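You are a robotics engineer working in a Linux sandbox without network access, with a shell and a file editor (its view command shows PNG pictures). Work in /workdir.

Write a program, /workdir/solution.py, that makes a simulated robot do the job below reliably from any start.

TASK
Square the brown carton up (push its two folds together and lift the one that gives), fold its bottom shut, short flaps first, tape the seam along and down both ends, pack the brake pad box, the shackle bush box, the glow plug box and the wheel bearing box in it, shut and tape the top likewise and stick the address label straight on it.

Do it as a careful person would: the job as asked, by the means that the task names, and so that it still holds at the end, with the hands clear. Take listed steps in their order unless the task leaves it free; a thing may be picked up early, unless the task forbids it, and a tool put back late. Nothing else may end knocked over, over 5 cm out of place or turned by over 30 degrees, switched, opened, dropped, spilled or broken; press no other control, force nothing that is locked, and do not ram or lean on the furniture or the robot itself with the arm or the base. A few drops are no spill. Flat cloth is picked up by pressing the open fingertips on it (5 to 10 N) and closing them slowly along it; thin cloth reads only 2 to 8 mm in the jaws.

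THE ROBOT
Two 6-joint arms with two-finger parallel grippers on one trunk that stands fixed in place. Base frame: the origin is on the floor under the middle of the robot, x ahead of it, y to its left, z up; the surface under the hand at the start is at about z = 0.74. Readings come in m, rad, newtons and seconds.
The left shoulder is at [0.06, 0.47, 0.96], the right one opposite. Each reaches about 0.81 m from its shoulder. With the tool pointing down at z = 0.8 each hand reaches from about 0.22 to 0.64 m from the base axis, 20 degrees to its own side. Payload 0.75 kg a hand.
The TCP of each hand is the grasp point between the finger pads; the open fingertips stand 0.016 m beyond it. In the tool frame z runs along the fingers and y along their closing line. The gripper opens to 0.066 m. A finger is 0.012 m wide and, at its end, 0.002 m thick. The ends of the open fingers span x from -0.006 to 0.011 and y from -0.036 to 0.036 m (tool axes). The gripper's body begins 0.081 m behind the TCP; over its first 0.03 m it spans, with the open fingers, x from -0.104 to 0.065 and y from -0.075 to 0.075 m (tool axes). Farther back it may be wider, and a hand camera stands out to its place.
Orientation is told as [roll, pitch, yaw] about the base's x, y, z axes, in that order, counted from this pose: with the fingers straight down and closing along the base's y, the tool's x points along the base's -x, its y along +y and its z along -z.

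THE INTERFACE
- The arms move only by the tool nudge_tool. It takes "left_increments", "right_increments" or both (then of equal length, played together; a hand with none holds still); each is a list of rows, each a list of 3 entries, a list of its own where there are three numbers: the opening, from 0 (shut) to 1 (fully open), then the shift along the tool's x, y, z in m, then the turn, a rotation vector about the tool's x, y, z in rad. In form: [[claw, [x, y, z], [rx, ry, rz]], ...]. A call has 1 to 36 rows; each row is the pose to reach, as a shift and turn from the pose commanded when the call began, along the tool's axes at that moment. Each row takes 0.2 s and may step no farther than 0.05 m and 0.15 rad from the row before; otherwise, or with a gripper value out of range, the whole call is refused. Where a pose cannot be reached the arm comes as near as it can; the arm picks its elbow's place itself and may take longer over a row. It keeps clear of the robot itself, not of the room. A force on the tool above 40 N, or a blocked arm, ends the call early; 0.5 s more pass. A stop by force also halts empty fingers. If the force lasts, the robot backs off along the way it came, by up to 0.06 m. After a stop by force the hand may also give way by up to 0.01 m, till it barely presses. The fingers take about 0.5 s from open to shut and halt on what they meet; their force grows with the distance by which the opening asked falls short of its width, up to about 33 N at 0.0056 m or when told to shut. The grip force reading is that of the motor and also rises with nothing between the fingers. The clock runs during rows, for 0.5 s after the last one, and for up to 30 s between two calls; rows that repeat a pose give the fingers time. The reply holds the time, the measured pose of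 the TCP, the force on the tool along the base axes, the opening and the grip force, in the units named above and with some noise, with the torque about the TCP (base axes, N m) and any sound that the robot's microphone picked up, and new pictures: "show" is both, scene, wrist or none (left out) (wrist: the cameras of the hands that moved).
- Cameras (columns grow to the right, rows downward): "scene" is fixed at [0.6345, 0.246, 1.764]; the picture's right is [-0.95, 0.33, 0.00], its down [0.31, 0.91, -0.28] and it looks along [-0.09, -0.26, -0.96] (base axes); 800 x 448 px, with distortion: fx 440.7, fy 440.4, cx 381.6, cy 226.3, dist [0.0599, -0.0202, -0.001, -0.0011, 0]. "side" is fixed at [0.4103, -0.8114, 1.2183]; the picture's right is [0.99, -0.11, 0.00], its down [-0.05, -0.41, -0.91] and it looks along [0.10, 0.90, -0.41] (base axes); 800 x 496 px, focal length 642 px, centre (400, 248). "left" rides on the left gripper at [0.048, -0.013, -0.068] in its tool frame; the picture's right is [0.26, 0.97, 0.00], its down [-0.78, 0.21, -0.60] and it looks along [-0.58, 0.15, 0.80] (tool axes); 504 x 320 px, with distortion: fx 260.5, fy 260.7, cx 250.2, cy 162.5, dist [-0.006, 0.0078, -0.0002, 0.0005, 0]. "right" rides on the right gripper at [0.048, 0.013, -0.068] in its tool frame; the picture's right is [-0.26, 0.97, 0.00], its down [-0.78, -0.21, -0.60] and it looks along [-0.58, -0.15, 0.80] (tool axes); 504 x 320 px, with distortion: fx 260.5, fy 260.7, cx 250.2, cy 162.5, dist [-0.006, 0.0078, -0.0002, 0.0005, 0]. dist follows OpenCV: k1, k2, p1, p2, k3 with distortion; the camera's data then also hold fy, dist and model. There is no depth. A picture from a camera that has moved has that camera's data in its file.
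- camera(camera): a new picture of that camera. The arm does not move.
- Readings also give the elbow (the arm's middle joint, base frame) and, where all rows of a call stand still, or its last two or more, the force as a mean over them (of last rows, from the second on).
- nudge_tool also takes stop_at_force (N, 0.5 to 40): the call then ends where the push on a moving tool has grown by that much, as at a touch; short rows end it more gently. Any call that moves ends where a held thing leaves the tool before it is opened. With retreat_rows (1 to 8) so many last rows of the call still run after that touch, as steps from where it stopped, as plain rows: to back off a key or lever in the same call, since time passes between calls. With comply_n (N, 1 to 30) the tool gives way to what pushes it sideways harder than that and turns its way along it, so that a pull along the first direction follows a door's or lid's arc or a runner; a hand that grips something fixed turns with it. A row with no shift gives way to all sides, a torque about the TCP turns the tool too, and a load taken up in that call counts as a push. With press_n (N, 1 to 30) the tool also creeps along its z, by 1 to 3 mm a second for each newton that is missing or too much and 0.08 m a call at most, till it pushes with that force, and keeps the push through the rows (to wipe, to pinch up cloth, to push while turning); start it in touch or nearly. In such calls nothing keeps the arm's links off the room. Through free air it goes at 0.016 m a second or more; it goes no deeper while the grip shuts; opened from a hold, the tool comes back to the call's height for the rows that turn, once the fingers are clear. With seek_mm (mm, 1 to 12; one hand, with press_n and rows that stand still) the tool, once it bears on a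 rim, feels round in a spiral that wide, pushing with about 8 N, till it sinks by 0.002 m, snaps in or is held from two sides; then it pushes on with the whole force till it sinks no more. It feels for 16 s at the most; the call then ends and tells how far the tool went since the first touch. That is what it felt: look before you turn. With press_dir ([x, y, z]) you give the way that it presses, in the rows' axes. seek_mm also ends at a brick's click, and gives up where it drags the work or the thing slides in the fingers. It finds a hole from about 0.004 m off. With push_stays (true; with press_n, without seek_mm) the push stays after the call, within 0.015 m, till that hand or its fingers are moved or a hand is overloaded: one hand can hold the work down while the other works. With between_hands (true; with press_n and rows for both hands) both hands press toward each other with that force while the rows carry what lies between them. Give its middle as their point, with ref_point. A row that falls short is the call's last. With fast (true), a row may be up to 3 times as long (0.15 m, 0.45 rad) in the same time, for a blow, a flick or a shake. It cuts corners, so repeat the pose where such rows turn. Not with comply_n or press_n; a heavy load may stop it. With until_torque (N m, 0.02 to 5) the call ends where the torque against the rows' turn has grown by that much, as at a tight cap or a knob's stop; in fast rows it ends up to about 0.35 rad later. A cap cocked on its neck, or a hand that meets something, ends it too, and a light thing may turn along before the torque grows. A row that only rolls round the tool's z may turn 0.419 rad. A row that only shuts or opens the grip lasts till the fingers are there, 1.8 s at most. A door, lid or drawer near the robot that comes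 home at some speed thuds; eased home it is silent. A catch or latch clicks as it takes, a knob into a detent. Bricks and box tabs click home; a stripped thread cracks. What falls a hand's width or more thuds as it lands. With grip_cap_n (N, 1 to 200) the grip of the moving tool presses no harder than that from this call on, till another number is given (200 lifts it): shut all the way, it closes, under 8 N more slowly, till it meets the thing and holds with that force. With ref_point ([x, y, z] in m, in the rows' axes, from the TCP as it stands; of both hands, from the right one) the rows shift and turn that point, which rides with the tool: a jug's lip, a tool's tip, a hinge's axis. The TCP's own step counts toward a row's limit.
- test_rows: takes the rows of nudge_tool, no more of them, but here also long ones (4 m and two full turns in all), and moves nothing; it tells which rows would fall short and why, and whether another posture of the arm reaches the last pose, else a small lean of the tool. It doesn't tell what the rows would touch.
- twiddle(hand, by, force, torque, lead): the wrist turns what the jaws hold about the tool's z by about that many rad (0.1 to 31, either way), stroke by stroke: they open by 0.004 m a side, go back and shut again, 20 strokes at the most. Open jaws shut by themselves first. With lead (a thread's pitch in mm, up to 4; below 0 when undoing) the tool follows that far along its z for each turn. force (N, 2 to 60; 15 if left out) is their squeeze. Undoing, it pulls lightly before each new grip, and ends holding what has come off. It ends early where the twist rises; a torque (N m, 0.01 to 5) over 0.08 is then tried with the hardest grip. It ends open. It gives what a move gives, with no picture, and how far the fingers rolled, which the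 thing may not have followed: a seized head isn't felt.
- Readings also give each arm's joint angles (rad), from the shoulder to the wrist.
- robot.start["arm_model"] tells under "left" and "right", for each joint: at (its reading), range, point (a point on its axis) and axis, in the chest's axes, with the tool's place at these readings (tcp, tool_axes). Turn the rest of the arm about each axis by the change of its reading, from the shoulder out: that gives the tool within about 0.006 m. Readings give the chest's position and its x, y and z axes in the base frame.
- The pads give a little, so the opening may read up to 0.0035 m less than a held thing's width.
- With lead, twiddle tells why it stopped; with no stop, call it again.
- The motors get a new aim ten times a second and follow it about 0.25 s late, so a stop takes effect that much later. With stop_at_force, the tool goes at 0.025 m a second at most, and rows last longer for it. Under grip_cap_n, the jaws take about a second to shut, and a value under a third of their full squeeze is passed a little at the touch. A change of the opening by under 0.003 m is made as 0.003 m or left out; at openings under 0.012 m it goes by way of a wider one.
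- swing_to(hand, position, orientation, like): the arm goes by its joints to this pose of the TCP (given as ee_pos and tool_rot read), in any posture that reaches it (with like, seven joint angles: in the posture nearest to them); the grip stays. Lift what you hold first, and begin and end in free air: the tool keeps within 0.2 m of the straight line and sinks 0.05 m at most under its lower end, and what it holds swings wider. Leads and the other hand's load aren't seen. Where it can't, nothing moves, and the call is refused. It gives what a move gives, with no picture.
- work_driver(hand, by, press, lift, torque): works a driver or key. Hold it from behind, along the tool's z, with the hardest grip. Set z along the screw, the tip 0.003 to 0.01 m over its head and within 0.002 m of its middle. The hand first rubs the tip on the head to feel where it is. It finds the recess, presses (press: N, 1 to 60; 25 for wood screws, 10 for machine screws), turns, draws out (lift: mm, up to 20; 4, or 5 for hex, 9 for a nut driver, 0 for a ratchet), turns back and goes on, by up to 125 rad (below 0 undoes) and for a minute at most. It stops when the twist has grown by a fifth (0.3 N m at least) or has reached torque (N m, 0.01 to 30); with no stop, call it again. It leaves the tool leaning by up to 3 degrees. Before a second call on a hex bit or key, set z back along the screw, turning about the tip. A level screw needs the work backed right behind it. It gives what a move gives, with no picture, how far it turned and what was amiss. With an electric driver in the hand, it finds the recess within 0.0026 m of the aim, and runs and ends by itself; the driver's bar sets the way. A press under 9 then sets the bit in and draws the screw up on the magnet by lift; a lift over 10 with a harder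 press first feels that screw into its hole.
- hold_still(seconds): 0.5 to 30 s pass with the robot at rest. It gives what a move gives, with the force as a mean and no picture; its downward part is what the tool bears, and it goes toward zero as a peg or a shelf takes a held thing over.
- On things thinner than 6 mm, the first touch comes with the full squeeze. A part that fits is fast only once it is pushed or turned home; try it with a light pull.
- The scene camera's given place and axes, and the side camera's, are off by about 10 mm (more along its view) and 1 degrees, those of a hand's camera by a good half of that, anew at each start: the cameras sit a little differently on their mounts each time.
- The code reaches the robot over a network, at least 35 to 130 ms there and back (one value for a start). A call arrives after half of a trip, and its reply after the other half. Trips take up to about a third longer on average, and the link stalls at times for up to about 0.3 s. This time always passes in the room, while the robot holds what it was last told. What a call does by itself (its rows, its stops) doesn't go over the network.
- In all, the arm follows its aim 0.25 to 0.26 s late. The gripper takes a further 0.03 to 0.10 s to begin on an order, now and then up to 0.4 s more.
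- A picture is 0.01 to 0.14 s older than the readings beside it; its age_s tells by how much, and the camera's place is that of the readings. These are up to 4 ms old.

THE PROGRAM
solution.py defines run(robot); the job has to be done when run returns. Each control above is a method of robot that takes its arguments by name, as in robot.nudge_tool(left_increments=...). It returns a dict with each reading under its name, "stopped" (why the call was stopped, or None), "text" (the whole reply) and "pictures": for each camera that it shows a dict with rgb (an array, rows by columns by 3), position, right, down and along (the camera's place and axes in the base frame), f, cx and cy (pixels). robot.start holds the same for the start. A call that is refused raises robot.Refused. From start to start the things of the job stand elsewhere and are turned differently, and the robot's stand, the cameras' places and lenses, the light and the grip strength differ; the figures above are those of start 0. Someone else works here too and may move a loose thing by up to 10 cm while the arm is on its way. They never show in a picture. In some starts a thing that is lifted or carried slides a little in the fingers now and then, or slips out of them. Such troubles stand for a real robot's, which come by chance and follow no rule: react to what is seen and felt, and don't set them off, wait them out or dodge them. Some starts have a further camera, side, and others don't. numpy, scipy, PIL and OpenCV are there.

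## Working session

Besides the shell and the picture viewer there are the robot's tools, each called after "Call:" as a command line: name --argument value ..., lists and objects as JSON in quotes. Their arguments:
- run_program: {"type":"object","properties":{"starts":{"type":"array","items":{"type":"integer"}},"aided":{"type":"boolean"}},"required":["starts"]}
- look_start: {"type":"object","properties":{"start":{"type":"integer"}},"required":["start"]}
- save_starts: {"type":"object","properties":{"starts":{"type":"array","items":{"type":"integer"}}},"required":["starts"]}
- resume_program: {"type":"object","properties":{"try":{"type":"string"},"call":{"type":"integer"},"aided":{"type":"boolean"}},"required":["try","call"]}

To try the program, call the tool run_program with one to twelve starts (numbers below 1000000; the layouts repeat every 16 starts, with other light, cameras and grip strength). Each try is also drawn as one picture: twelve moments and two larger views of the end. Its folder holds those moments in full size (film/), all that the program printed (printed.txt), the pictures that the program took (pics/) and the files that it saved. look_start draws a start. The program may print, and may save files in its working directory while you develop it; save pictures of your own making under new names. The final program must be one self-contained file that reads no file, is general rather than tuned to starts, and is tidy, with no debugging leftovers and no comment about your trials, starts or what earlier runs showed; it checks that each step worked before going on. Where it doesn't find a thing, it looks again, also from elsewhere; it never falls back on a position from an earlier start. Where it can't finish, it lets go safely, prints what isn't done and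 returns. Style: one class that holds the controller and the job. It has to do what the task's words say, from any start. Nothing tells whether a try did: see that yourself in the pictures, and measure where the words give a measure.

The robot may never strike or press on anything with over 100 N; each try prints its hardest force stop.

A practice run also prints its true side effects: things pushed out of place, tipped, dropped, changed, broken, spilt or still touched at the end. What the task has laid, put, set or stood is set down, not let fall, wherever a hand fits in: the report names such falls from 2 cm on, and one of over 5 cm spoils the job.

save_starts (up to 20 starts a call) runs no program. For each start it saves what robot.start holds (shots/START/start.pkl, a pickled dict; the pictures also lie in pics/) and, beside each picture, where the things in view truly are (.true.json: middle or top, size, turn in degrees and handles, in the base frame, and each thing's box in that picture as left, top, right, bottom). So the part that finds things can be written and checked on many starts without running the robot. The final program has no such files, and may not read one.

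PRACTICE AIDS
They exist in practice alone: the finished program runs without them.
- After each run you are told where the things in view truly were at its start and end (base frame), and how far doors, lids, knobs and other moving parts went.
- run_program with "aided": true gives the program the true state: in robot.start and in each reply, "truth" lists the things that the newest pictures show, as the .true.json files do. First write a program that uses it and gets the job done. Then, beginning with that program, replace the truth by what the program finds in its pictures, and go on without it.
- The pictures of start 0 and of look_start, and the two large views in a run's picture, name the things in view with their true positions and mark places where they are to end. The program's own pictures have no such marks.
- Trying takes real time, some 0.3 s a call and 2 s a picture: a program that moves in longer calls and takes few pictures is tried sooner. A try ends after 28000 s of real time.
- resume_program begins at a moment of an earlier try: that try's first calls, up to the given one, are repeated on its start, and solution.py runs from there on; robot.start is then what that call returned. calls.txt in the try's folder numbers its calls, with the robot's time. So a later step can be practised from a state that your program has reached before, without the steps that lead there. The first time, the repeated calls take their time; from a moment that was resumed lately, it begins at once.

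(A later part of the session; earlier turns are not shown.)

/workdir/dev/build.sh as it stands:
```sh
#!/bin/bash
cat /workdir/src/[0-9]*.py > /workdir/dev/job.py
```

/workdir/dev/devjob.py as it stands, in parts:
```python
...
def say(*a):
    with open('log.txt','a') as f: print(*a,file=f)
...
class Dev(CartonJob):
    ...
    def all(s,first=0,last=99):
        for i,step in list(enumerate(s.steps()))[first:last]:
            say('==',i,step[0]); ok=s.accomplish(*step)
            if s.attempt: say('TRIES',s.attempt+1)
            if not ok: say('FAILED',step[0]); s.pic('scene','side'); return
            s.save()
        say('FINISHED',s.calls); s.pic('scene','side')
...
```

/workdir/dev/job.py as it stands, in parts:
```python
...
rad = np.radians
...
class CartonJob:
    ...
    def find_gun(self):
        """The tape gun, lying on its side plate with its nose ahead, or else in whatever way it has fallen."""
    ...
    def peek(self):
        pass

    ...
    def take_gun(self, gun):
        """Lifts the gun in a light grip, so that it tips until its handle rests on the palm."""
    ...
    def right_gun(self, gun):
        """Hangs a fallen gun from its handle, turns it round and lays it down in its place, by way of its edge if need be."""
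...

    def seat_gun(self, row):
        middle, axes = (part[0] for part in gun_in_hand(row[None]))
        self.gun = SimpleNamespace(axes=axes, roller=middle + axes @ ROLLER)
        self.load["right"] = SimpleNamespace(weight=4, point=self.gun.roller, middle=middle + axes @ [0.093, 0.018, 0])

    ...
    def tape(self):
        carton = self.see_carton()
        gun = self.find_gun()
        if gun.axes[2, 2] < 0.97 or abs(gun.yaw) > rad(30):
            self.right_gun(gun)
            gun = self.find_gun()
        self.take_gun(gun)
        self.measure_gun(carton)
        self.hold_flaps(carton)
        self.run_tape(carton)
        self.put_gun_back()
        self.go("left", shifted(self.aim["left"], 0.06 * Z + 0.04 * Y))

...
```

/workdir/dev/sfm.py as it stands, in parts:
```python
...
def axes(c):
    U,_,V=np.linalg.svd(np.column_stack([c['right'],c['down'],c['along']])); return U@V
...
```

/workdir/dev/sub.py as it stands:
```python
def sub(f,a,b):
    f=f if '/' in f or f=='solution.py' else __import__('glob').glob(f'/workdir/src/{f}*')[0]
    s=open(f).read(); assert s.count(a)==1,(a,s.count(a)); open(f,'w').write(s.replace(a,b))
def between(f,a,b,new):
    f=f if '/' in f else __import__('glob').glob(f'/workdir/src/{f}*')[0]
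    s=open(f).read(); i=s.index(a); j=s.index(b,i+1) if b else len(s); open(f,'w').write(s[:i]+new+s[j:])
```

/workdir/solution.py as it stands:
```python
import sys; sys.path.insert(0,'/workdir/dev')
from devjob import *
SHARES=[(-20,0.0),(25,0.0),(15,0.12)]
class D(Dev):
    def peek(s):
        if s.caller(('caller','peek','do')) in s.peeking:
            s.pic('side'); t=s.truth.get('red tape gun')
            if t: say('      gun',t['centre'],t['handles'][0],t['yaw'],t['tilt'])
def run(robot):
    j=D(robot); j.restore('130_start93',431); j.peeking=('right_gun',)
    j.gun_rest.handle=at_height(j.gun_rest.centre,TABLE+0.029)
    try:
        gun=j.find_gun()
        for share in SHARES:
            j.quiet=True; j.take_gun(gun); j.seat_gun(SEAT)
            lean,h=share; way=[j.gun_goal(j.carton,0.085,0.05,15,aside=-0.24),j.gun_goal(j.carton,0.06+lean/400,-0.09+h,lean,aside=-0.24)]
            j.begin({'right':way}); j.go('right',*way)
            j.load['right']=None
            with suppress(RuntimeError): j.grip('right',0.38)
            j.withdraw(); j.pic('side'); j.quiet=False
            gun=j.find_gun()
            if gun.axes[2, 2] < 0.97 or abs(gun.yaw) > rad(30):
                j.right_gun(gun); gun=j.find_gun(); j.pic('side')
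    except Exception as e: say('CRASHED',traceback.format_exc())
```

```bash
cd /workdir; python3 - <<'E'
import sys; sys.path.insert(0,'dev')
from sub import *
sub('90','''        gun = self.find_gun()
        if gun.axes[2, 2] < 0.97 or abs(gun.yaw) > rad(30):
            self.right_gun(gun)
            gun = self.find_gun()
        self.take_gun(gun)
''','''        self.take_gun(self.ready_gun())
''')
sub('64','''    def seat_gun(self, row):''','''    def ready_gun(self):
        """The gun, lying as the hand has to take it."""
        for _ in range(3):
            gun = self.find_gun()
            if gun.axes[2, 2] > 0.97 and abs(gun.yaw) < rad(30):
                return gun
            self.right_gun(gun)
        raise RuntimeError("the tape gun does not lie ready")

    def seat_gun(self, row):''')
E
bash dev/build.sh
cat > dev/sol_all.py <<'E'
import sys; sys.path.insert(0,'/workdir/dev')
from devjob import *
def run(robot):
    j=Dev(robot); j.peeking=()
    try: j.all()
    except Exception as e: say('CRASHED',traceback.format_exc())
E
cat > dev/final.sh <<'E'
#!/bin/bash
bash /workdir/dev/build.sh
grep -v '^ *self.peek()$' /workdir/dev/job.py > /workdir/solution.py
python3 -c "import ast;ast.parse(open('/workdir/solution.py').read())" && grep -c peek /workdir/solution.py; wc /workdir/solution.py
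E
cp dev/sol_all.py solution.py; cat dev/sum.py
```

```text
import sys,glob,re
D=sorted(glob.glob('/workdir/runs/*')); last=D[-1].split('/')[-1][:3] if len(sys.argv)<2 else sys.argv[1]
for d in D:
    if not d.split('/')[-1].startswith(last): continue
    L=open(d+'/log.txt').read().split('\n'); step=''; out=[]
    for i,l in enumerate(L):
        if l.startswith('=='): step=l[3:5].strip()
        elif l.startswith(('FAILED','PRINT','TRIES','FINISHED','CRASHED')): out.append(f'[{step}] '+re.sub(r'^PRINT [^:]*: ','',l)[:110])
        elif l.startswith('!!') and not('held thing left' in l and ('crease' in l or 'fold_short' in l)): out.append(f'[{step}] '+l[:90])
    print(d.split('/')[-1],' | '.join(out))
```

Call:
run_program --starts '[109,111,112,113,117,119]' --aided true

```text
start 109: the program ran to its end; ended at 1176 s after 615 calls; force stops 1, the hardest at 44 N; side effects: none; picture: runs/134_start109/film.png
truly, at the start (base frame, m): brown carton middle [0.384, -0.106, 0.742], turned -81.0 degrees; brake pad box middle [0.354, 0.115, 0.759], turned 11.0 degrees; brown carton inside top [0.34, -0.112, 0.818], turned -81.0 degrees; shackle bush box middle [0.56, 0.237, 0.76], turned -19.0 degrees; glow plug box middle [0.675, 0.184, 0.752], turned -95.0 degrees; wheel bearing box middle [0.476, 0.106, 0.751], turned -146.0 degrees; address label middle [0.328, 0.272, 0.815], turned -111.0 degrees; brown carton left bottom flap middle [0.295, -0.084, 0.748], turned to 0.0 degrees (shut 90.0, open 0.0); brown carton front bottom flap middle [0.296, -0.119, 0.742], turned to 0.0 degrees (shut 90.0, open 0.0); brown carton left wall middle [0.379, -0.071, 0.748], turned to 2.0 degrees (shut 90.0, open 0.0); brown carton back bottom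 flap middle [0.319, -0.267, 0.751], turned to 0.0 degrees (shut 90.0, open 0.0); brown carton back wall middle [0.407, -0.254, 0.751], turned to 178.0 degrees (shut 90.0, open 0.0); brown carton left top flap middle [0.463, -0.058, 0.748], turned to 0.0 degrees (shut 90.0, open 0.0); brown carton front top flap middle [0.472, -0.092, 0.742], turned to 0.0 degrees (shut 90.0, open 0.0); label feeder middle [0.352, 0.262, 0.777], turned -111.0 degrees; brown carton right bottom flap middle [0.328, -0.301, 0.744], turned to -0.0 degrees (shut 90.0, open 0.0)
truly, at the end (base frame, m): brown carton middle [0.37, -0.215, 0.792], turned 165.0 degrees; address label middle [0.328, 0.272, 0.815], turned -111.0 degrees; brown carton front top flap middle [0.38, -0.178, 0.843], turned to 90.1 degrees (shut 90.0, open 0.0); label feeder middle [0.352, 0.262, 0.777], turned -111.0 degrees; brown carton back top flap middle [0.397, -0.103, 0.843], turned to 90.3 degrees (shut 90.0, open 0.0); red tape gun middle [0.462, -0.436, 0.769], turned -5.0 degrees; brown carton right top flap middle [0.318, -0.12, 0.839], turned to 90.0 degrees (shut 90.0, open 0.0); seventeen millimetre socket middle [0.317, -0.529, 0.76], turned -90.0 degrees; brown carton back wall middle [0.407, -0.066, 0.792], turned to 91.6 degrees (shut 90.0, open 0.0); brown carton left top flap middle [0.459, -0.161, 0.839], turned to 90.0 degrees (shut 90.0, open 0.0); fifteen millimetre socket middle [0.317, -0.585, 0.76], turned -90.0 degrees; brown carton right wall middle [0.281, -0.111, 0.792], turned to 88.4 degrees (shut 90.0, open 0.0); brown carton left wall middle [0.497, -0.17, 0.792], turned to 88.4 degrees (shut 90.0, open 0.0); nineteen millimetre socket middle [0.317, -0.641, 0.761], turned -90.0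 degrees; brown carton front bottom flap middle [0.38, -0.178, 0.742], turned to 90.0 degrees (shut 90.0, open 0.0)
truly, parts that move: brown carton left bottom flap turns from 90 (shut) to 0 (open) degrees: 0 at the start, 0 to 159.1 on the way, 89.7 at the end; brown carton front bottom flap turns from 90 (shut) to 0 (open) degrees: 0 at the start, 0 to 90.3 on the way, 90 at the end; brown carton left wall turns from 90 (shut) to 0 (open) degrees: 2 at the start, 2 to 135 on the way, 88.4 at the end; brown carton back bottom flap turns from 90 (shut) to 0 (open) degrees: 0 at the start, -2 to 90.3 on the way, 90 at the end; brown carton back wall turns from 90 (shut) to 0 (open) degrees: 178 at the start, 45 to 178 on the way, 91.6 at the end; brown carton left top flap turns from 90 (shut) to 0 (open) degrees: 0 at the start, -1.5 to 159.3 on the way, 90 at the end; brown carton front top flap turns from 90 (shut) to 0 (open) degrees: 0 at the start, -105.8 to 90.3 on the way, 90.1 at the end; brown carton right bottom flap turns from 90 (shut) to 0 (open) degrees: -0 at the start, -0 to 161.7 on the way, 89.7 at the end

start 111: the program ran to its end; ended at 1390 s after 642 calls; force stops 0; side effects: none; picture: runs/134_start111/film.png
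truly, at the start (base frame, m): brown carton middle [0.405, -0.125, 0.742], turned -90.0 degrees; brake pad box middle [0.296, 0.049, 0.759], turned 74.0 degrees; brown carton inside top [0.36, -0.125, 0.818], turned -90.0 degrees; shackle bush box middle [0.527, 0.168, 0.76], turned -37.0 degrees; glow plug box middle [0.577, 0.08, 0.752], turned -12.0 degrees; wheel bearing box middle [0.436, 0.042, 0.751], turned -44.0 degrees; address label middle [0.34, 0.217, 0.815], turned -90.0 degrees; label feeder middle [0.366, 0.217, 0.777], turned -90.0 degrees; brown carton left bottom flap middle [0.32, -0.09, 0.748], turned to 0.0 degrees (shut 90.0, open 0.0); brown carton front bottom flap middle [0.316, -0.125, 0.742], turned to 0.0 degrees (shut 90.0, open 0.0); brown carton left wall middle [0.405, -0.09, 0.748], turned to 2.0 degrees (shut 90.0, open 0.0); brown carton back bottom flap middle [0.316, -0.275, 0.751], turned to 0.0 degrees (shut 90.0, open 0.0); brown carton back wall middle [0.405, -0.275, 0.751], turned to 178.0 degrees (shut 90.0, open 0.0); brown carton left top flap middle [0.49, -0.09, 0.748], turned to 0.0 degrees (shut 90.0, open 0.0); brown carton front top flap middle [0.494, -0.125, 0.742], turned to 0.0 degrees (shut 90.0, open 0.0); brown carton right bottom flap middle [0.32, -0.31, 0.744], turned to -0.0 degrees (shut 90.0, open 0.0)
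truly, at the end (base frame, m): brown carton middle [0.373, -0.215, 0.792], turned 165.0 degrees; wheel bearing box middle [0.391, -0.141, 0.819], turned -105.0 degrees; address label middle [0.34, 0.217, 0.815], turned -90.0 degrees; label feeder middle [0.366, 0.217, 0.777], turned -90.0 degrees; brown carton front top flap middle [0.383, -0.178, 0.843], turned to 90.1 degrees (shut 90.0, open 0.0); red tape gun middle [0.408, -0.474, 0.769], turned 4.0 degrees; brown carton back top flap middle [0.401, -0.103, 0.843], turned to 90.3 degrees (shut 90.0, open 0.0); brown carton right top flap middle [0.321, -0.121, 0.839], turned to 90.0 degrees (shut 90.0, open 0.0); brown carton back wall middle [0.411, -0.066, 0.792], turned to 90.8 degrees (shut 90.0, open 0.0); brown carton left top flap middle [0.463, -0.16, 0.839], turned to 90.0 degrees (shut 90.0, open 0.0); seventeen millimetre socket middle [0.267, -0.579, 0.76], turned -90.0 degrees; brown carton right wall middle [0.284, -0.111, 0.792], turned to 89.2 degrees (shut 90.0, open 0.0); brown carton left wall middle [0.5, -0.169, 0.792], turned to 89.2 degrees (shut 90.0, open 0.0); fifteen millimetre socket middle [0.267, -0.635, 0.76], turned -90.0 degrees
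truly, parts that move: brown carton left bottom flap turns from 90 (shut) to 0 (open) degrees: 0 at the start, 0 to 161 on the way, 89.7 at the end; brown carton front bottom flap turns from 90 (shut) to 0 (open) degrees: 0 at the start, 0 to 90.3 on the way, 90 at the end; brown carton left wall turns from 90 (shut) to 0 (open) degrees: 2 at the start, 2 to 135 on the way, 89.2 at the end; brown carton back bottom flap turns from 90 (shut) to 0 (open) degrees: 0 at the start, -2.3 to 90.3 on the way, 90 at the end; brown carton back wall turns from 90 (shut) to 0 (open) degrees: 178 at the start, 45 to 178 on the way, 90.8 at the end; brown carton left top flap turns from 90 (shut) to 0 (open) degrees: 0 at the start, 0 to 157.8 on the way, 90 at the end; brown carton front top flap turns from 90 (shut) to 0 (open) degrees: 0 at the start, -103.3 to 90.3 on the way, 90.1 at the end; brown carton right bottom flap turns from 90 (shut) to 0 (open) degrees: -0 at the start, -0 to 159.7 on the way, 89.7 at the end

start 112: the program ran to its end; ended at 1489 s after 695 calls; force stops 0; side effects: none; picture: runs/134_start112/film.png
truly, at the start (base frame, m): brown carton middle [0.443, -0.035, 0.742], turned -93.0 degrees; brake pad box middle [0.378, 0.154, 0.759], turned -174.0 degrees; brown carton inside top [0.398, -0.033, 0.818], turned -93.0 degrees; shackle bush box middle [0.668, 0.314, 0.76], turned -154.0 degrees; glow plug box middle [0.472, 0.165, 0.752], turned -85.0 degrees; wheel bearing box middle [0.551, 0.189, 0.751], turned 22.0 degrees; address label middle [0.443, 0.309, 0.815], turned -83.0 degrees; brown carton back bottom flap middle [0.347, -0.18, 0.751], turned to 0.0 degrees (shut 90.0, open 0.0); brown carton front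 bottom flap middle [0.354, -0.03, 0.742], turned to 0.0 degrees (shut 90.0, open 0.0); label feeder middle [0.469, 0.312, 0.777], turned -83.0 degrees; brown carton left bottom flap middle [0.36, 0.005, 0.748], turned to 0.0 degrees (shut 90.0, open 0.0); brown carton back wall middle [0.435, -0.185, 0.751], turned to 178.0 degrees (shut 90.0, open 0.0); brown carton right bottom flap middle [0.349, -0.215, 0.744], turned to -0.0 degrees (shut 90.0, open 0.0); brown carton left wall middle [0.445, 0.0, 0.748], turned to 2.0 degrees (shut 90.0, open 0.0); brown carton right wall middle [0.433, -0.22, 0.744], turned to 2.0 degrees (shut 90.0, open 0.0); brown carton back top flap middle [0.524, -0.189, 0.751], turned to 0.0 degrees (shut 90.0, open 0.0)
truly, at the end (base frame, m): brown carton middle [0.383, -0.21, 0.792], turned 164.0 degrees; address label middle [0.412, -0.103, 0.845], turned -106.0 degrees; brown carton back top flap middle [0.414, -0.099, 0.843], turned to 90.3 degrees (shut 90.0, open 0.0); brown carton front top flap middle [0.394, -0.173, 0.843], turned to 90.1 degrees (shut 90.0, open 0.0); seventeen millimetre socket middle [0.367, -0.479, 0.76], turned -90.0 degrees; brown carton right top flap middle [0.333, -0.115, 0.839], turned to 90.0 degrees (shut 90.0, open 0.0); brown carton back wall middle [0.425, -0.062, 0.792], turned to 90.8 degrees (shut 90.0, open 0.0); fifteen millimetre socket middle [0.367, -0.535, 0.76], turned -90.0 degrees; red tape gun middle [0.505, -0.389, 0.769], turned -2.0 degrees; brown carton left top flap middle [0.475, -0.157, 0.839], turned to 90.6 degrees (shut 90.0, open 0.0); label feeder middle [0.469, 0.312, 0.777], turned -83.0 degrees; nineteen millimetre socket middle [0.367, -0.591, 0.761], turned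 -90.0 degrees; brown carton right wall middle [0.297, -0.104, 0.792], turned to 89.2 degrees (shut 90.0, open 0.0); brown carton left wall middle [0.511, -0.167, 0.792], turned to 89.2 degrees (shut 90.0, open 0.0); thirteen millimetre socket middle [0.367, -0.647, 0.759], turned -90.0 degrees
truly, parts that move: brown carton back bottom flap turns from 90 (shut) to 0 (open) degrees: 0 at the start, -2.3 to 90.3 on the way, 90 at the end; brown carton front bottom flap turns from 90 (shut) to 0 (open) degrees: 0 at the start, -0.1 to 90.4 on the way, 90 at the end; brown carton left bottom flap turns from 90 (shut) to 0 (open) degrees: 0 at the start, 0 to 170.3 on the way, 89.7 at the end; brown carton back wall turns from 90 (shut) to 0 (open) degrees: 178 at the start, 45 to 178 on the way, 90.8 at the end; brown carton right bottom flap turns from 90 (shut) to 0 (open) degrees: -0 at the start, -0 to 162.4 on the way, 89.7 at the end; brown carton left wall turns from 90 (shut) to 0 (open) degrees: 2 at the start, 2 to 135 on the way, 89.2 at the end; brown carton right wall turns from 90 (shut) to 0 (open) degrees: 2 at the start, 2 to 135 on the way, 89.2 at the end; brown carton back top flap turns from 90 (shut) to 0 (open) degrees: 0 at the start, -105.6 to 90.4 on the way, 90.3 at the end

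start 113: the program ran to its end; ended at 1545 s after 689 calls; force stops 0; side effects: none; picture: runs/134_start113/film.png
truly, at the start (base frame, m): brown carton middle [0.373, -0.148, 0.742], turned -61.0 degrees; brake pad box middle [0.337, 0.139, 0.759], turned -91.0 degrees; brown carton inside top [0.334, -0.169, 0.818], turned -61.0 degrees; shackle bush box middle [0.633, 0.146, 0.76], turned -6.0 degrees; glow plug box middle [0.431, 0.067, 0.752], turned -54.0 degrees; wheel bearing box middle [0.556, 0.057, 0.751], turned 138.0 degrees; address label middle [0.423, 0.222, 0.815], turned -92.0 degrees; brown carton left wall middle [0.356, -0.117, 0.748], turned to 2.0 degrees (shut 90.0, open 0.0); brown carton left bottom flap middle [0.281, -0.158, 0.748], turned to 0.0 degrees (shut 90.0, open 0.0); brown carton front bottom flap middle [0.295, -0.191, 0.742], turned to 0.0 degrees (shut 90.0, open 0.0); brown carton back wall middle [0.445, -0.279, 0.751], turned to 178.0 degrees (shut 90.0, open 0.0); brown carton left top flap middle [0.43, -0.076, 0.748], turned to 0.0 degrees (shut 90.0, open 0.0); brown carton front top flap middle [0.451, -0.105, 0.742], turned to 0.0 degrees (shut 90.0, open 0.0); brown carton back bottom flap middle [0.367, -0.322, 0.751], turned to 0.0 degrees (shut 90.0, open 0.0); label feeder middle [0.449, 0.221, 0.777], turned -92.0 degrees; brown carton back top flap middle [0.523, -0.237, 0.751], turned to 0.0 degrees (shut 90.0, open 0.0)
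truly, at the end (base frame, m): brown carton middle [0.371, -0.216, 0.792], turned 165.0 degrees; address label middle [0.423, 0.222, 0.815], turned -92.0 degrees; brown carton front top flap middle [0.381, -0.18, 0.843], turned to 90.1 degrees (shut 90.0, open 0.0); label feeder middle [0.449, 0.221, 0.777], turned -92.0 degrees; red tape gun middle [0.455, -0.474, 0.769], turned 5.0 degrees; brown carton back top flap middle [0.397, -0.104, 0.843], turned to 90.3 degrees (shut 90.0, open 0.0); brown carton left top flap middle [0.46, -0.161, 0.839], turned to 90.1 degrees (shut 90.0, open 0.0); brown carton right top flap middle [0.318, -0.122, 0.839], turned to 90.2 degrees (shut 90.0, open 0.0); brown carton back wall middle [0.407, -0.067, 0.792], turned to 91.4 degrees (shut 90.0, open 0.0); seventeen millimetre socket middle [0.317, -0.579, 0.76], turned -90.0 degrees; brown carton left wall middle [0.497, -0.17, 0.792], turned to 88.6 degrees (shut 90.0, open 0.0); brown carton right wall middle [0.281, -0.113, 0.792], turned to 88.6 degrees (shut 90.0, open 0.0); fifteen millimetre socket middle [0.317, -0.635, 0.76], turned -90.0 degrees; brown carton front bottom flap middle [0.381, -0.18, 0.742], turned to 90.0 degrees (shut 90.0, open 0.0)
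truly, parts that move: brown carton left wall turns from 90 (shut) to 0 (open) degrees: 2 at the start, 2 to 135 on the way, 88.6 at the end; brown carton left bottom flap turns from 90 (shut) to 0 (open) degrees: 0 at the start, 0 to 164.9 on the way, 89.7 at the end; brown carton front bottom flap turns from 90 (shut) to 0 (open) degrees: 0 at the start, 0 to 90.4 on the way, 90 at the end; brown carton back wall turns from 90 (shut) to 0 (open) degrees: 178 at the start, 45 to 178 on the way, 91.4 at the end; brown carton left top flap turns from 90 (shut) to 0 (open) degrees: 0 at the start, -0.1 to 154.7 on the way, 90.1 at the end; brown carton front top flap turns from 90 (shut) to 0 (open) degrees: 0 at the start, -103.3 to 90.3 on the way, 90.1 at the end; brown carton back bottom flap turns from 90 (shut) to 0 (open) degrees: 0 at the start, -2.3 to 90.5 on the way, 90 at the end; brown carton back top flap turns from 90 (shut) to 0 (open) degrees: 0 at the start, -103.7 to 90.3 on the way, 90.3 at the end

start 117: the program ran to its end; ended at 1460 s after 673 calls; force stops 0; side effects: none; picture: runs/134_start117/film.png
truly, at the start (base frame, m): brown carton middle [0.382, -0.092, 0.742], turned -74.0 degrees; brake pad box middle [0.365, 0.124, 0.759], turned 99.0 degrees; brown carton inside top [0.339, -0.104, 0.818], turned -74.0 degrees; shackle bush box middle [0.538, 0.132, 0.76], turned -28.0 degrees; glow plug box middle [0.633, 0.224, 0.752], turned -169.0 degrees; wheel bearing box middle [0.31, 0.248, 0.751], turned -165.0 degrees; address label middle [0.43, 0.26, 0.815], turned -78.0 degrees; brown carton left wall middle [0.372, -0.058, 0.748], turned to 2.0 degrees (shut 90.0, open 0.0); brown carton back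 wall middle [0.422, -0.236, 0.751], turned to 178.0 degrees (shut 90.0, open 0.0); brown carton front bottom flap middle [0.296, -0.116, 0.742], turned to 0.0 degrees (shut 90.0, open 0.0); brown carton left bottom flap middle [0.291, -0.081, 0.748], turned to 0.0 degrees (shut 90.0, open 0.0); brown carton back bottom flap middle [0.337, -0.26, 0.751], turned to 0.0 degrees (shut 90.0, open 0.0); brown carton front top flap middle [0.467, -0.068, 0.742], turned to 0.0 degrees (shut 90.0, open 0.0); brown carton left top flap middle [0.454, -0.035, 0.748], turned to 0.0 degrees (shut 90.0, open 0.0); brown carton back top flap middle [0.508, -0.213, 0.751], turned to 0.0 degrees (shut 90.0, open 0.0); red tape gun middle [0.459, -0.431, 0.769], turned 2.0 degrees
truly, at the end (base frame, m): brown carton middle [0.373, -0.218, 0.792], turned 165.0 degrees; address label middle [0.43, 0.26, 0.815], turned -78.0 degrees; brown carton front top flap middle [0.383, -0.181, 0.843], turned to 90.1 degrees (shut 90.0, open 0.0); red tape gun middle [0.451, -0.425, 0.769], turned 10.0 degrees; brown carton back top flap middle [0.4, -0.105, 0.843], turned to 90.3 degrees (shut 90.0, open 0.0); label feeder middle [0.455, 0.266, 0.777], turned -78.0 degrees; brown carton left top flap middle [0.462, -0.162, 0.839], turned to 90.0 degrees (shut 90.0, open 0.0); brown carton right top flap middle [0.32, -0.124, 0.839], turned to 90.0 degrees (shut 90.0, open 0.0); seventeen millimetre socket middle [0.317, -0.529, 0.76], turned -90.0 degrees; brown carton back wall middle [0.409, -0.068, 0.792], turned to 91.2 degrees (shut 90.0, open 0.0); fifteen millimetre socket middle [0.317, -0.585, 0.76], turned -90.0 degrees; brown carton right wall middle [0.283, -0.114, 0.792], turned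 to 88.8 degrees (shut 90.0, open 0.0); brown carton left wall middle [0.499, -0.171, 0.792], turned to 88.8 degrees (shut 90.0, open 0.0); nineteen millimetre socket middle [0.317, -0.641, 0.761], turned -90.0 degrees
truly, parts that move: brown carton left wall turns from 90 (shut) to 0 (open) degrees: 2 at the start, 2 to 135 on the way, 88.8 at the end; brown carton back wall turns from 90 (shut) to 0 (open) degrees: 178 at the start, 45 to 178 on the way, 91.2 at the end; brown carton front bottom flap turns from 90 (shut) to 0 (open) degrees: 0 at the start, 0 to 90.3 on the way, 90 at the end; brown carton left bottom flap turns from 90 (shut) to 0 (open) degrees: 0 at the start, 0 to 158.7 on the way, 89.7 at the end; brown carton back bottom flap turns from 90 (shut) to 0 (open) degrees: 0 at the start, -1.7 to 90.4 on the way, 90 at the end; brown carton front top flap turns from 90 (shut) to 0 (open) degrees: 0 at the start, -103.3 to 90.4 on the way, 90.1 at the end; brown carton left top flap turns from 90 (shut) to 0 (open) degrees: 0 at the start, 0 to 156.6 on the way, 90 at the end; brown carton back top flap turns from 90 (shut) to 0 (open) degrees: 0 at the start, -104.8 to 90.4 on the way, 90.3 at the end

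start 119: the program ran to its end; ended at 1277 s after 607 calls; force stops 0; side effects: none; picture: runs/134_start119/film.png
truly, at the start (base frame, m): brown carton middle [0.496, -0.006, 0.742], turned -101.0 degrees; brake pad box middle [0.371, 0.172, 0.759], turned -77.0 degrees; brown carton inside top [0.453, 0.002, 0.818], turned -101.0 degrees; shackle bush box middle [0.588, 0.324, 0.76], turned -97.0 degrees; glow plug box middle [0.359, 0.32, 0.752], turned 81.0 degrees; wheel bearing box middle [0.529, 0.172, 0.751], turned -86.0 degrees; address label middle [0.44, 0.314, 0.815], turned -88.0 degrees; label feeder middle [0.466, 0.315, 0.777], turned -88.0 degrees; brown carton back bottom flap middle [0.381, -0.137, 0.751], turned to 0.0 degrees (shut 90.0, open 0.0); brown carton front bottom flap middle [0.409, 0.01, 0.742], turned to 0.0 degrees (shut 90.0, open 0.0); brown carton left bottom flap middle [0.419, 0.044, 0.748], turned to 0.0 degrees (shut 90.0, open 0.0); brown carton back wall middle [0.469, -0.154, 0.751], turned to 178.0 degrees (shut 90.0, open 0.0); brown carton left wall middle [0.503, 0.028, 0.748], turned to 2.0 degrees (shut 90.0, open 0.0); brown carton back top flap middle [0.556, -0.17, 0.751], turned to 0.0 degrees (shut 90.0, open 0.0); brown carton front top flap middle [0.584, -0.023, 0.742], turned to 0.0 degrees (shut 90.0, open 0.0); brown carton left top flap middle [0.586, 0.013, 0.748], turned to 0.0 degrees (shut 90.0, open 0.0)
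truly, at the end (base frame, m): brown carton middle [0.39, -0.211, 0.792], turned 165.0 degrees; address label middle [0.418, -0.1, 0.845], turned -104.0 degrees; brown carton front top flap middle [0.4, -0.175, 0.843], turned to 90.2 degrees (shut 90.0, open 0.0); seventeen millimetre socket middle [0.367, -0.479, 0.76], turned -90.0 degrees; brown carton back top flap middle [0.418, -0.099, 0.843], turned to 90.3 degrees (shut 90.0, open 0.0); brown carton right top flap middle [0.339, -0.117, 0.839], turned to 90.0 degrees (shut 90.0, open 0.0); fifteen millimetre socket middle [0.367, -0.535, 0.76], turned -90.0 degrees; red tape gun middle [0.508, -0.387, 0.769], turned -2.0 degrees; brown carton back wall middle [0.428, -0.063, 0.792], turned to 91.2 degrees (shut 90.0, open 0.0); brown carton left top flap middle [0.48, -0.157, 0.839], turned to 90.0 degrees (shut 90.0, open 0.0); label feeder middle [0.466, 0.315, 0.777], turned -88.0 degrees; nineteen millimetre socket middle [0.367, -0.591, 0.761], turned -90.0 degrees; brown carton right wall middle [0.302, -0.107, 0.792], turned to 88.8 degrees (shut 90.0, open 0.0); brown carton left wall middle [0.517, -0.167, 0.792], turned to 88.8 degrees (shut 90.0, open 0.0); thirteen millimetre socket middle [0.367, -0.647, 0.759], turned -90.0 degrees
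truly, parts that move: brown carton back bottom flap turns from 90 (shut) to 0 (open) degrees: 0 at the start, -3 to 90.3 on the way, 90 at the end; brown carton front bottom flap turns from 90 (shut) to 0 (open) degrees: 0 at the start, 0 to 90.3 on the way, 90 at the end; brown carton left bottom flap turns from 90 (shut) to 0 (open) degrees: 0 at the start, 0 to 159.9 on the way, 89.7 at the end; brown carton back wall turns from 90 (shut) to 0 (open) degrees: 178 at the start, 45 to 178 on the way, 91.2 at the end; brown carton left wall turns from 90 (shut) to 0 (open) degrees: 2 at the start, 2 to 135 on the way, 88.8 at the end; brown carton back top flap turns from 90 (shut) to 0 (open) degrees: 0 at the start, -103.8 to 90.3 on the way, 90.3 at the end; brown carton front top flap turns from 90 (shut) to 0 (open) degrees: 0 at the start, -103.3 to 90.3 on the way, 90.2 at the end; brown carton left top flap turns from 90 (shut) to 0 (open) degrees: 0 at the start, 0 to 156.1 on the way, 90 at the end
```

```bash
cd /workdir; python3 dev/sum.py; cat src/80_label.py; grep -n -A25 '^== 18' runs/134_start109/log.txt | cut -c1-220
```

```text
134_start109 [17] !! 439 run_tape stopped in row 3 (right hand): the held thing left the tool; the commanded | [17] a move ended early: stopped in row 3 (right hand): the held thing left the tool; the commanded pose is now the | [17] !! 479 right_gun stopped in row 13 (right hand): the held thing left the tool; the command | [17] a move ended early: stopped in row 13 (right hand): the held thing left the tool; the commanded pose is now th | [17] !! 515 right_gun stopped in row 1 (right hand): the force on the tool passed its limit at  | [17] a move ended early: stopped in row 1 (right hand): the force on the tool passed its limit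 at 44 N (the reading | [17] the tape has parted | [17] TRIES 4 | [17] FAILED tape the top
134_start111 [17] the tape has parted | [17] the tape has parted | [17] the tape has parted | [17] the tape has parted | [17] TRIES 4 | [17] FAILED tape the top
134_start112 [11] the shackle bush box is not in the jaws | [11] TRIES 2 | [17] the tape has parted | [17] !! 476 withdraw None left hand out of reach, approached as far as the arm can: row 1 (row  | [17] the tape has parted | [17] !! 533 withdraw None left hand out of reach, approached as far as the arm can: row 1 (row  | [17] the tape has parted | [17] !! 590 withdraw None left hand out of reach, approached as far as the arm can: row 1 (row  | [17] TRIES 4 | [18] FINISHED 694
134_start113 [3] TRIES 2 | [17] the tape has parted | [17] the tape has parted | [17] the tape has parted | [17] the tape has parted | [17] TRIES 4 | [17] FAILED tape the top
134_start117 [11] the shackle bush box is not in the jaws | [11] TRIES 2 | [17] the tape has parted | [17] the tape has parted | [17] the tape has parted | [17] the tape has parted | [17] TRIES 4 | [17] FAILED tape the top
134_start119 [6] !! 157 take_gun stopped in row 7 (right hand): the held thing left the tool; the commanded | [6] a move ended early: stopped in row 7 (right hand): the held thing left the tool; the commanded pose is now the | [6] TRIES 2 | [13] the wheel bearing box is not where it was | [13] TRIES 2 | [17] the tape has parted | [17] TRIES 2 | [18] FINISHED 606

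    # ---- Labelling

    def pinching(self, point, along, pitch, grip):
        """The waypoint that points the left hand along the label and down, one finger above the other."""
        return goal(point, tool(slant(-along, 90 - pitch), np.cross(Z, along)), grip, by=TIP)

    def take_label(self, label):
        """Lifts the overhanging end with the lower finger, shuts the upper one on it and peels the label off."""
        along = rot_z(label.yaw) @ X

        def lower_tip(inward, height, grip):
            point = label.centre + (inward - LABEL[0] / 2) * along + height * Z
            return self.pinching(point + grip * OPENING / 2 * slant(along, pitch), along, pitch, grip)

        for pitch in range(40, 66, 5):
            way = [lower_tip(-0.008, 0.09, 0.7), lower_tip(-0.008, 0, 0.7), lower_tip(-0.004, -0.016, 0.7), lower_tip(0.013, -0.016, 0.7)]
            if hand_clearance(way + [lower_tip(0.014, 0.008, 0)], self.surroundings()[-1:]) > 0.012:
                break
        self.begin({"left": way}, label)
        self.go("left", *way, step=0.012, hold=1)
        self.peek()
        self.go("left", lower_tip(0.013, 0.001, 0.7), step=0.004, hold=1)
        self.peek()
        self.go("left", *[lower_tip(0.014, 0.008 - 0.01 * grip, grip) for grip in np.linspace(0.65, 0, 12)], hold=2)
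        self.peek()
        self.go("left", lower_tip(0.02, 0.03, 0), lower_tip(0.04, 0.07, 0), lower_tip(0.05, 0.16, 0), step=0.008)
        self.peek()

    def stick_label(self, carton):
        """Lays the label on the left flap from its far end on, and dabs it down with the right hand."""
        e, n, _ = rot_z(carton.yaw).T
        middle = at_height(carton.centre, RIM + 0.001) + 0.035 * n
        far, free = middle + LABEL[0] / 2 * e, LABEL[0] - 0.015

        def held(slope, lift=0.0, grip=0, back=0.0):
            return self.pinching(far + free * slant(-e, 90 - slope) + lift * Z - back * e, e, 32, grip)

        def over(along, height, aside=0.0, force=0):
            return goal(middle + along * e + aside * n + height * Z, tool(slant(-n, 20), -e), 0, -force * Z, TIP)

        def dabs(places):
            return [over(along, height, aside, force) for along, aside in places
                    for height, force in ((0.012, 0), (0, 6), (0.012, 0))]

        self.begin({"left": [held(45, 0.05), held(6)]})
        left_behind = fit(self.look("scene"), lying_label, self.label.row, [0.11, 0.11, 0.5])
        if left_behind.quality > 0.7 and left_behind.shares["white"] > 0.6:
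            raise RuntimeError("the label is still on its feeder")
        self.go("left", held(45, 0.015))
        self.go("left", held(45), held(25), held(6), step=0.006, hold=1)
        self.peek()
        self.begin({"right": [over(0.045, 0.08), over(0.045, 0), over(-0.05, 0)]})
        self.go("right", *dabs([(0.045, 0), (0.022, 0), (0, 0)])[:-1], step=0.01, hold=1)
        self.grip("left", 0.25, hold=2)
        self.go("left", held(6, 0.004, 0.25, 0.03), step=0.006)
        self.go("left", held(6, 0.06, 0.25, 0.04), shifted(held(6, 0.1, 0.25, 0.02), 0.2 * Y))
        self.go("right", over(0, 0.012), *dabs([(-0.022, 0), (-0.046, 0)] + [(along, -0.025) for along in (-0.045, -0.015, 0.015, 0.045)]
                                                + [(along, 0.025) for along in (0.045, 0.015, -0.015, -0.045)]), step=0.012)
        self.go("right", over(-0.045, 0.08, 0.025))
```

```bash
cd /workdir; for r in 134_start111 134_start119; do echo $r; grep -E '^==|run_tape|hold_side|PRINT|~tape' runs/$r/log.txt | sed -n '/^== 6/,/^== 7/p;/^== 17/,/^== 18/p' | cut -c1-230 | head -60; done
```

```text
134_start111
== 6 tape the bottom
172 t353 run_tape r:[0.385,-0.373,1.137] e[0,0,0] F[5,0,1] o0.022
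173 t357 run_tape r:[0.57,-0.174,1.072] e[-1,1,1] F[-11,-4,-8] o0.022
174 t359 run_tape r:[0.547,-0.169,1.069] e[-8,10,-2] F[17,2,-1] o0.023
175 t362 run_tape r:[0.511,-0.164,1.145] e[-10,12,1] F[13,6,2] o0.022 heard: rip, rip
176 t366 run_tape r:[0.42,-0.136,1.138] e[-3,1,1] F[6,2,10] o0.022 heard: rip, rip
177 t367 hold_side l:[0.343,-0.115,0.956] e[0,3,-7] F[2,-4,-4] o0.066
178 t369 hold_side l:[0.371,-0.022,0.962] e[2,0,-1] F[3,-7,0] o0.000
180 t378 hold_side l:[0.41,-0.04,0.959] e[-1,-1,-1] F[-4,4,1] o0.000
181 t380 hold_side l:[0.406,-0.062,0.929] e[1,-1,1] F[4,-4,23] o0.000
183 t389 run_tape r:[0.163,-0.057,1.09] e[-2,-2,-10] F[1,-3,2] o0.023
184 t392 run_tape r:[0.102,-0.045,1.082] e[-3,1,0] F[3,-6,-6] o0.022
185 t395 run_tape r:[0.114,-0.045,1.024] e[5,0,0] F[-6,8,-4] o0.023 heard: rip
186 t396 run_tape r:[0.116,-0.045,0.995] e[6,-1,0] F[-6,3,0] o0.023 heard: rip
187 t399 run_tape r:[0.163,-0.057,1.038] e[9,-1,-3] F[-4,2,-9] o0.023 heard: snap
188 t401 run_tape r:[0.189,-0.065,1.058] e[5,-1,-1] F[-7,2,-6] o0.024
189 t405 run_tape r:[0.175,-0.065,1.15] e[0,0,-2] F[0,1,-8] o0.023
190 t408 run_tape r:[0.251,-0.314,1.216] e[0,1,0] F[2,1,1] o0.022
   ~tape [0.6, 0.6, 0.6, 0.6, 0.6, 0.6, 0.6, 0.6, 0.6, 0.6, 0.6] views [0.7, 0.6, 0.6, 0.8, 0.2, 0.6]
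   ~tape [nan, nan] views [nan, nan, nan, nan, nan, nan]
   ~tape [0.4, 0.5] views [nan, nan, nan, 0.5, nan, nan]
== 7 turn the carton over
== 17 tape the top
428 t872 run_tape r:[0.399,-0.386,1.065] e[-1,-1,2] F[1,-1,0] o0.022
429 t876 run_tape r:[0.579,-0.183,0.998] e[-2,0,1] F[-12,-4,-8] o0.022
430 t877 run_tape r:[0.555,-0.176,0.994] e[-10,11,-3] F[17,2,-4] o0.023 heard: rip, snap, rip
431 t880 run_tape r:[0.521,-0.173,1.07] e[-10,12,-1] F[11,4,-2] o0.022 heard: snap, rip
432 t884 run_tape r:[0.43,-0.148,1.063] e[-2,1,0] F[5,2,8] o0.022 heard: rip, rip
433 t886 hold_side l:[0.352,-0.128,0.887] e[0,1,-5] F[1,-6,-3] o0.066
434 t887 hold_side l:[0.378,-0.033,0.89] e[2,-1,-2] F[2,-7,-2] o0.000
436 t902 hold_side l:[0.418,-0.051,0.887] e[0,-1,-1] F[-4,4,2] o0.000
437 t904 hold_side l:[0.413,-0.072,0.855] e[1,-1,-1] F[2,-2,20] o0.000
PRINT tape the top: the tape has parted
   ~tape [-0.0, -0.0, -0.0, -0.1, -0.1, -0.1, -0.1, 0.4, 0.6, 0.6, 0.6] views [0.2, 0.2, 0.2, 0.3, -0.0, 0.2]
488 t1019 run_tape r:[0.403,-0.384,1.062] e[-1,-1,0] F[1,-1,-1] o0.022
489 t1023 run_tape r:[0.582,-0.179,0.994] e[-1,1,-3] F[-13,-4,-7] o0.022
490 t1024 run_tape r:[0.557,-0.173,0.993] e[-9,12,-4] F[16,2,-3] o0.023 heard: rip, snap, rip
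491 t1027 run_tape r:[0.523,-0.169,1.07] e[-10,14,0] F[11,4,-1] o0.022 heard: snap, rip
492 t1031 run_tape r:[0.432,-0.146,1.063] e[-3,1,1] F[5,2,7] o0.022 heard: rip, rip
493 t1032 hold_side l:[0.355,-0.127,0.887] e[2,3,-5] F[3,-8,-3] o0.066
494 t1034 hold_side l:[0.379,-0.031,0.891] e[1,1,-1] F[4,-6,-2] o0.000
496 t1048 hold_side l:[0.419,-0.05,0.887] e[-1,0,-1] F[-7,6,1] o0.000
497 t1051 hold_side l:[0.416,-0.072,0.855] e[2,-1,-1] F[-3,5,20] o0.000
PRINT tape the top: the tape has parted
   ~tape [-0.0, -0.0, -0.0, -0.1, -0.1, -0.1, -0.1, 0.5, 0.6, 0.6, 0.6] views [0.2, 0.2, 0.2, 0.3, -0.0, 0.2]
548 t1165 run_tape r:[0.402,-0.388,1.063] e[-2,-2,1] F[0,-1,-1] o0.022
549 t1169 run_tape r:[0.582,-0.181,0.996] e[-1,2,-1] F[-12,-4,-7] o0.022
550 t1170 run_tape r:[0.558,-0.175,0.993] e[-9,12,-5] F[17,2,-3] o0.023 heard: rip, snap, rip
551 t1173 run_tape r:[0.524,-0.173,1.07] e[-9,13,-1] F[12,4,-1] o0.022 heard: snap, rip
552 t1177 run_tape r:[0.432,-0.149,1.063] e[-3,1,0] F[6,2,8] o0.022 heard: rip, rip
553 t1179 hold_side l:[0.354,-0.129,0.888] e[1,2,-4] F[4,-11,-2] o0.066
554 t1180 hold_side l:[0.376,-0.033,0.89] e[-1,1,-2] F[3,-7,-2] o0.000
556 t1194 hold_side l:[0.418,-0.052,0.887] e[-1,0,-1] F[-6,6,1] o0.000
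557 t1197 hold_side l:[0.415,-0.073,0.855] e[1,0,-1] F[-1,1,20] o0.000
PRINT tape the top: the tape has parted
   ~tape [-0.0, -0.0, -0.0, -0.1, -0.1, -0.1, -0.1, 0.5, 0.6, 0.6, 0.6] views [0.2, 0.2, 0.2, 0.3, -0.0, 0.2]
608 t1311 run_tape r:[0.404,-0.383,1.068] e[1,2,2] F[4,0,-2] o0.022
609 t1315 run_tape r:[0.581,-0.18,1.0] e[-3,2,-1] F[-12,-4,-6] o0.022
610 t1317 run_tape r:[0.558,-0.173,0.997] e[-10,13,-4] F[15,2,-3] o0.023 heard: rip
611 t1320 run_tape r:[0.523,-0.171,1.074] e[-10,13,-1] F[11,4,0] o0.022 heard: snap, rip, snap, rip
134_start119
== 6 tape the bottom
PRINT tape the bottom: a move ended early: stopped in row 7 (right hand): the held thing left the tool; the commanded pose is now the measured one
   ~tape [-0.1, -0.1, -0.1, -0.1, -0.2, -0.2, -0.2, -0.0, -0.1, -0.1, -0.1] views [-0.0, 0.0, -0.2, -0.1, -0.3, -0.2]
199 t376 run_tape r:[0.4,-0.364,1.136] e[1,0,0] F[5,1,0] o0.022
200 t380 run_tape r:[0.583,-0.163,1.07] e[-1,1,-2] F[-15,-6,-9] o0.022
201 t381 run_tape r:[0.561,-0.157,1.067] e[-7,12,-4] F[18,3,-1] o0.023 heard: rip
202 t384 run_tape r:[0.523,-0.152,1.144] e[-10,13,-1] F[12,6,3] o0.022 heard: rip
203 t388 run_tape r:[0.434,-0.126,1.137] e[-2,1,0] F[6,3,8] o0.022 heard: rip, rip
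204 t390 hold_side l:[0.354,-0.109,0.955] e[-1,2,-8] F[3,-8,-2] o0.066
205 t391 hold_side l:[0.382,-0.015,0.962] e[2,0,-1] F[2,-7,-1] o0.000
207 t401 hold_side l:[0.422,-0.033,0.959] e[0,0,0] F[-7,5,0] o0.000
208 t403 hold_side l:[0.416,-0.056,0.929] e[0,-2,1] F[5,-4,24] o0.000
210 t412 run_tape r:[0.173,-0.048,1.092] e[-4,0,-8] F[1,0,4] o0.023
211 t414 run_tape r:[0.114,-0.039,1.081] e[-3,0,-2] F[3,-7,-6] o0.022
212 t417 run_tape r:[0.124,-0.038,1.025] e[4,0,1] F[-8,7,-3] o0.022 heard: rip
213 t419 run_tape r:[0.127,-0.037,0.994] e[6,-1,-1] F[-6,1,1] o0.023 heard: rip
214 t422 run_tape r:[0.175,-0.05,1.036] e[9,-2,-4] F[-3,2,-8] o0.023 heard: snap
215 t423 run_tape r:[0.202,-0.056,1.058] e[6,0,0] F[-6,1,-5] o0.024
216 t428 run_tape r:[0.186,-0.056,1.149] e[0,2,-3] F[-1,0,-8] o0.024
217 t431 run_tape r:[0.267,-0.307,1.215] e[2,-1,-2] F[3,4,0] o0.023
   ~tape [0.6, 0.5, 0.6, 0.6, 0.6, 0.6, 0.6, 0.6, 0.6, 0.6, 0.6] views [0.7, 0.6, 0.7, 0.8, 0.1, 0.7]
   ~tape [nan, nan] views [nan, nan, nan, nan, nan, nan]
   ~tape [0.4, 0.4] views [nan, nan, nan, 0.4, nan, nan]
== 7 turn the carton over
== 17 tape the top
484 t989 run_tape r:[0.405,-0.374,1.072] e[-1,-2,1] F[0,-1,-1] o0.022
485 t993 run_tape r:[0.592,-0.174,1.004] e[-1,1,-2] F[-13,-5,-7] o0.022
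486 t994 run_tape r:[0.568,-0.165,1.001] e[-9,13,-4] F[18,4,-3] o0.023 heard: rip, snap, rip
487 t998 run_tape r:[0.532,-0.162,1.078] e[-10,13,-1] F[12,6,-1] o0.022 heard: snap, rip
488 t1001 run_tape r:[0.441,-0.135,1.07] e[-3,1,-2] F[6,1,8] o0.022 heard: rip, rip
489 t1003 hold_side l:[0.364,-0.119,0.891] e[1,2,0] F[4,-10,-1] o0.066
490 t1004 hold_side l:[0.392,-0.024,0.89] e[2,1,-2] F[2,-8,-2] o0.000
492 t1019 hold_side l:[0.431,-0.043,0.886] e[0,0,-2] F[-7,6,1] o0.000
493 t1021 hold_side l:[0.426,-0.065,0.855] e[0,-1,-1] F[-3,2,19] o0.000
PRINT tape the top: the tape has parted
   ~tape [-0.0, -0.0, -0.0, -0.1, -0.1, -0.1, -0.1, 0.5, 0.6, 0.6, 0.6] views [0.2, 0.1, 0.2, 0.3, -0.1, 0.2]
541 t1116 run_tape r:[0.409,-0.376,1.066] e[0,-1,1] F[1,0,-1] o0.022
542 t1120 run_tape r:[0.592,-0.174,0.999] e[-2,2,-2] F[-12,-4,-7] o0.022
543 t1122 run_tape r:[0.568,-0.167,0.995] e[-9,13,-5] F[17,3,-4] o0.023 heard: rip
544 t1125 run_tape r:[0.533,-0.165,1.071] e[-9,11,-3] F[12,5,-1] o0.022 heard: rip
545 t1129 run_tape r:[0.442,-0.137,1.063] e[-2,2,-3] F[6,2,7] o0.022 heard: rip, rip
546 t1131 hold_side l:[0.364,-0.121,0.887] e[0,0,-4] F[3,-8,-3] o0.066
547 t1132 hold_side l:[0.392,-0.026,0.889] e[1,-1,-2] F[3,-7,-2] o0.000
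549 t1146 hold_side l:[0.432,-0.043,0.888] e[0,0,0] F[-6,4,1] o0.000
550 t1148 hold_side l:[0.428,-0.065,0.855] e[1,-1,-1] F[0,2,19] o0.000
552 t1157 run_tape r:[0.183,-0.063,1.021] e[-3,-4,-9] F[1,-4,1] o0.023
553 t1160 run_tape r:[0.123,-0.05,1.011] e[-2,1,0] F[1,-5,-3] o0.022
554 t1162 run_tape r:[0.135,-0.05,0.951] e[6,-1,-1] F[-7,5,-4] o0.023 heard: rip
555 t1164 run_tape r:[0.136,-0.049,0.922] e[6,-2,-2] F[-7,3,1] o0.023 heard: rip, snap, rip
556 t1167 run_tape r:[0.183,-0.063,0.965] e[8,-3,-5] F[-4,6,-7] o0.023 heard: rip, snap
557 t1169 run_tape r:[0.21,-0.07,0.986] e[5,-2,-2] F[-7,0,-6] o0.024
558 t1174 run_tape r:[0.195,-0.07,1.08] e[0,0,-1] F[1,1,-9] o0.023
559 t1176 run_tape r:[0.277,-0.319,1.145] e[3,-1,0] F[3,2,-1] o0.023
   ~tape [0.6, 0.7, 0.7, 0.6, 0.6, 0.6, 0.6, 0.6, 0.6, 0.6, 0.6] views [0.7, 0.6, 0.7, 0.8, 0.3, 0.7]
   ~tape [nan, nan] views [nan, nan, nan, nan, nan, nan]
   ~tape [0.5, 0.3] views [nan, nan, nan, 0.4, nan, nan]
== 18 stick the label on
```

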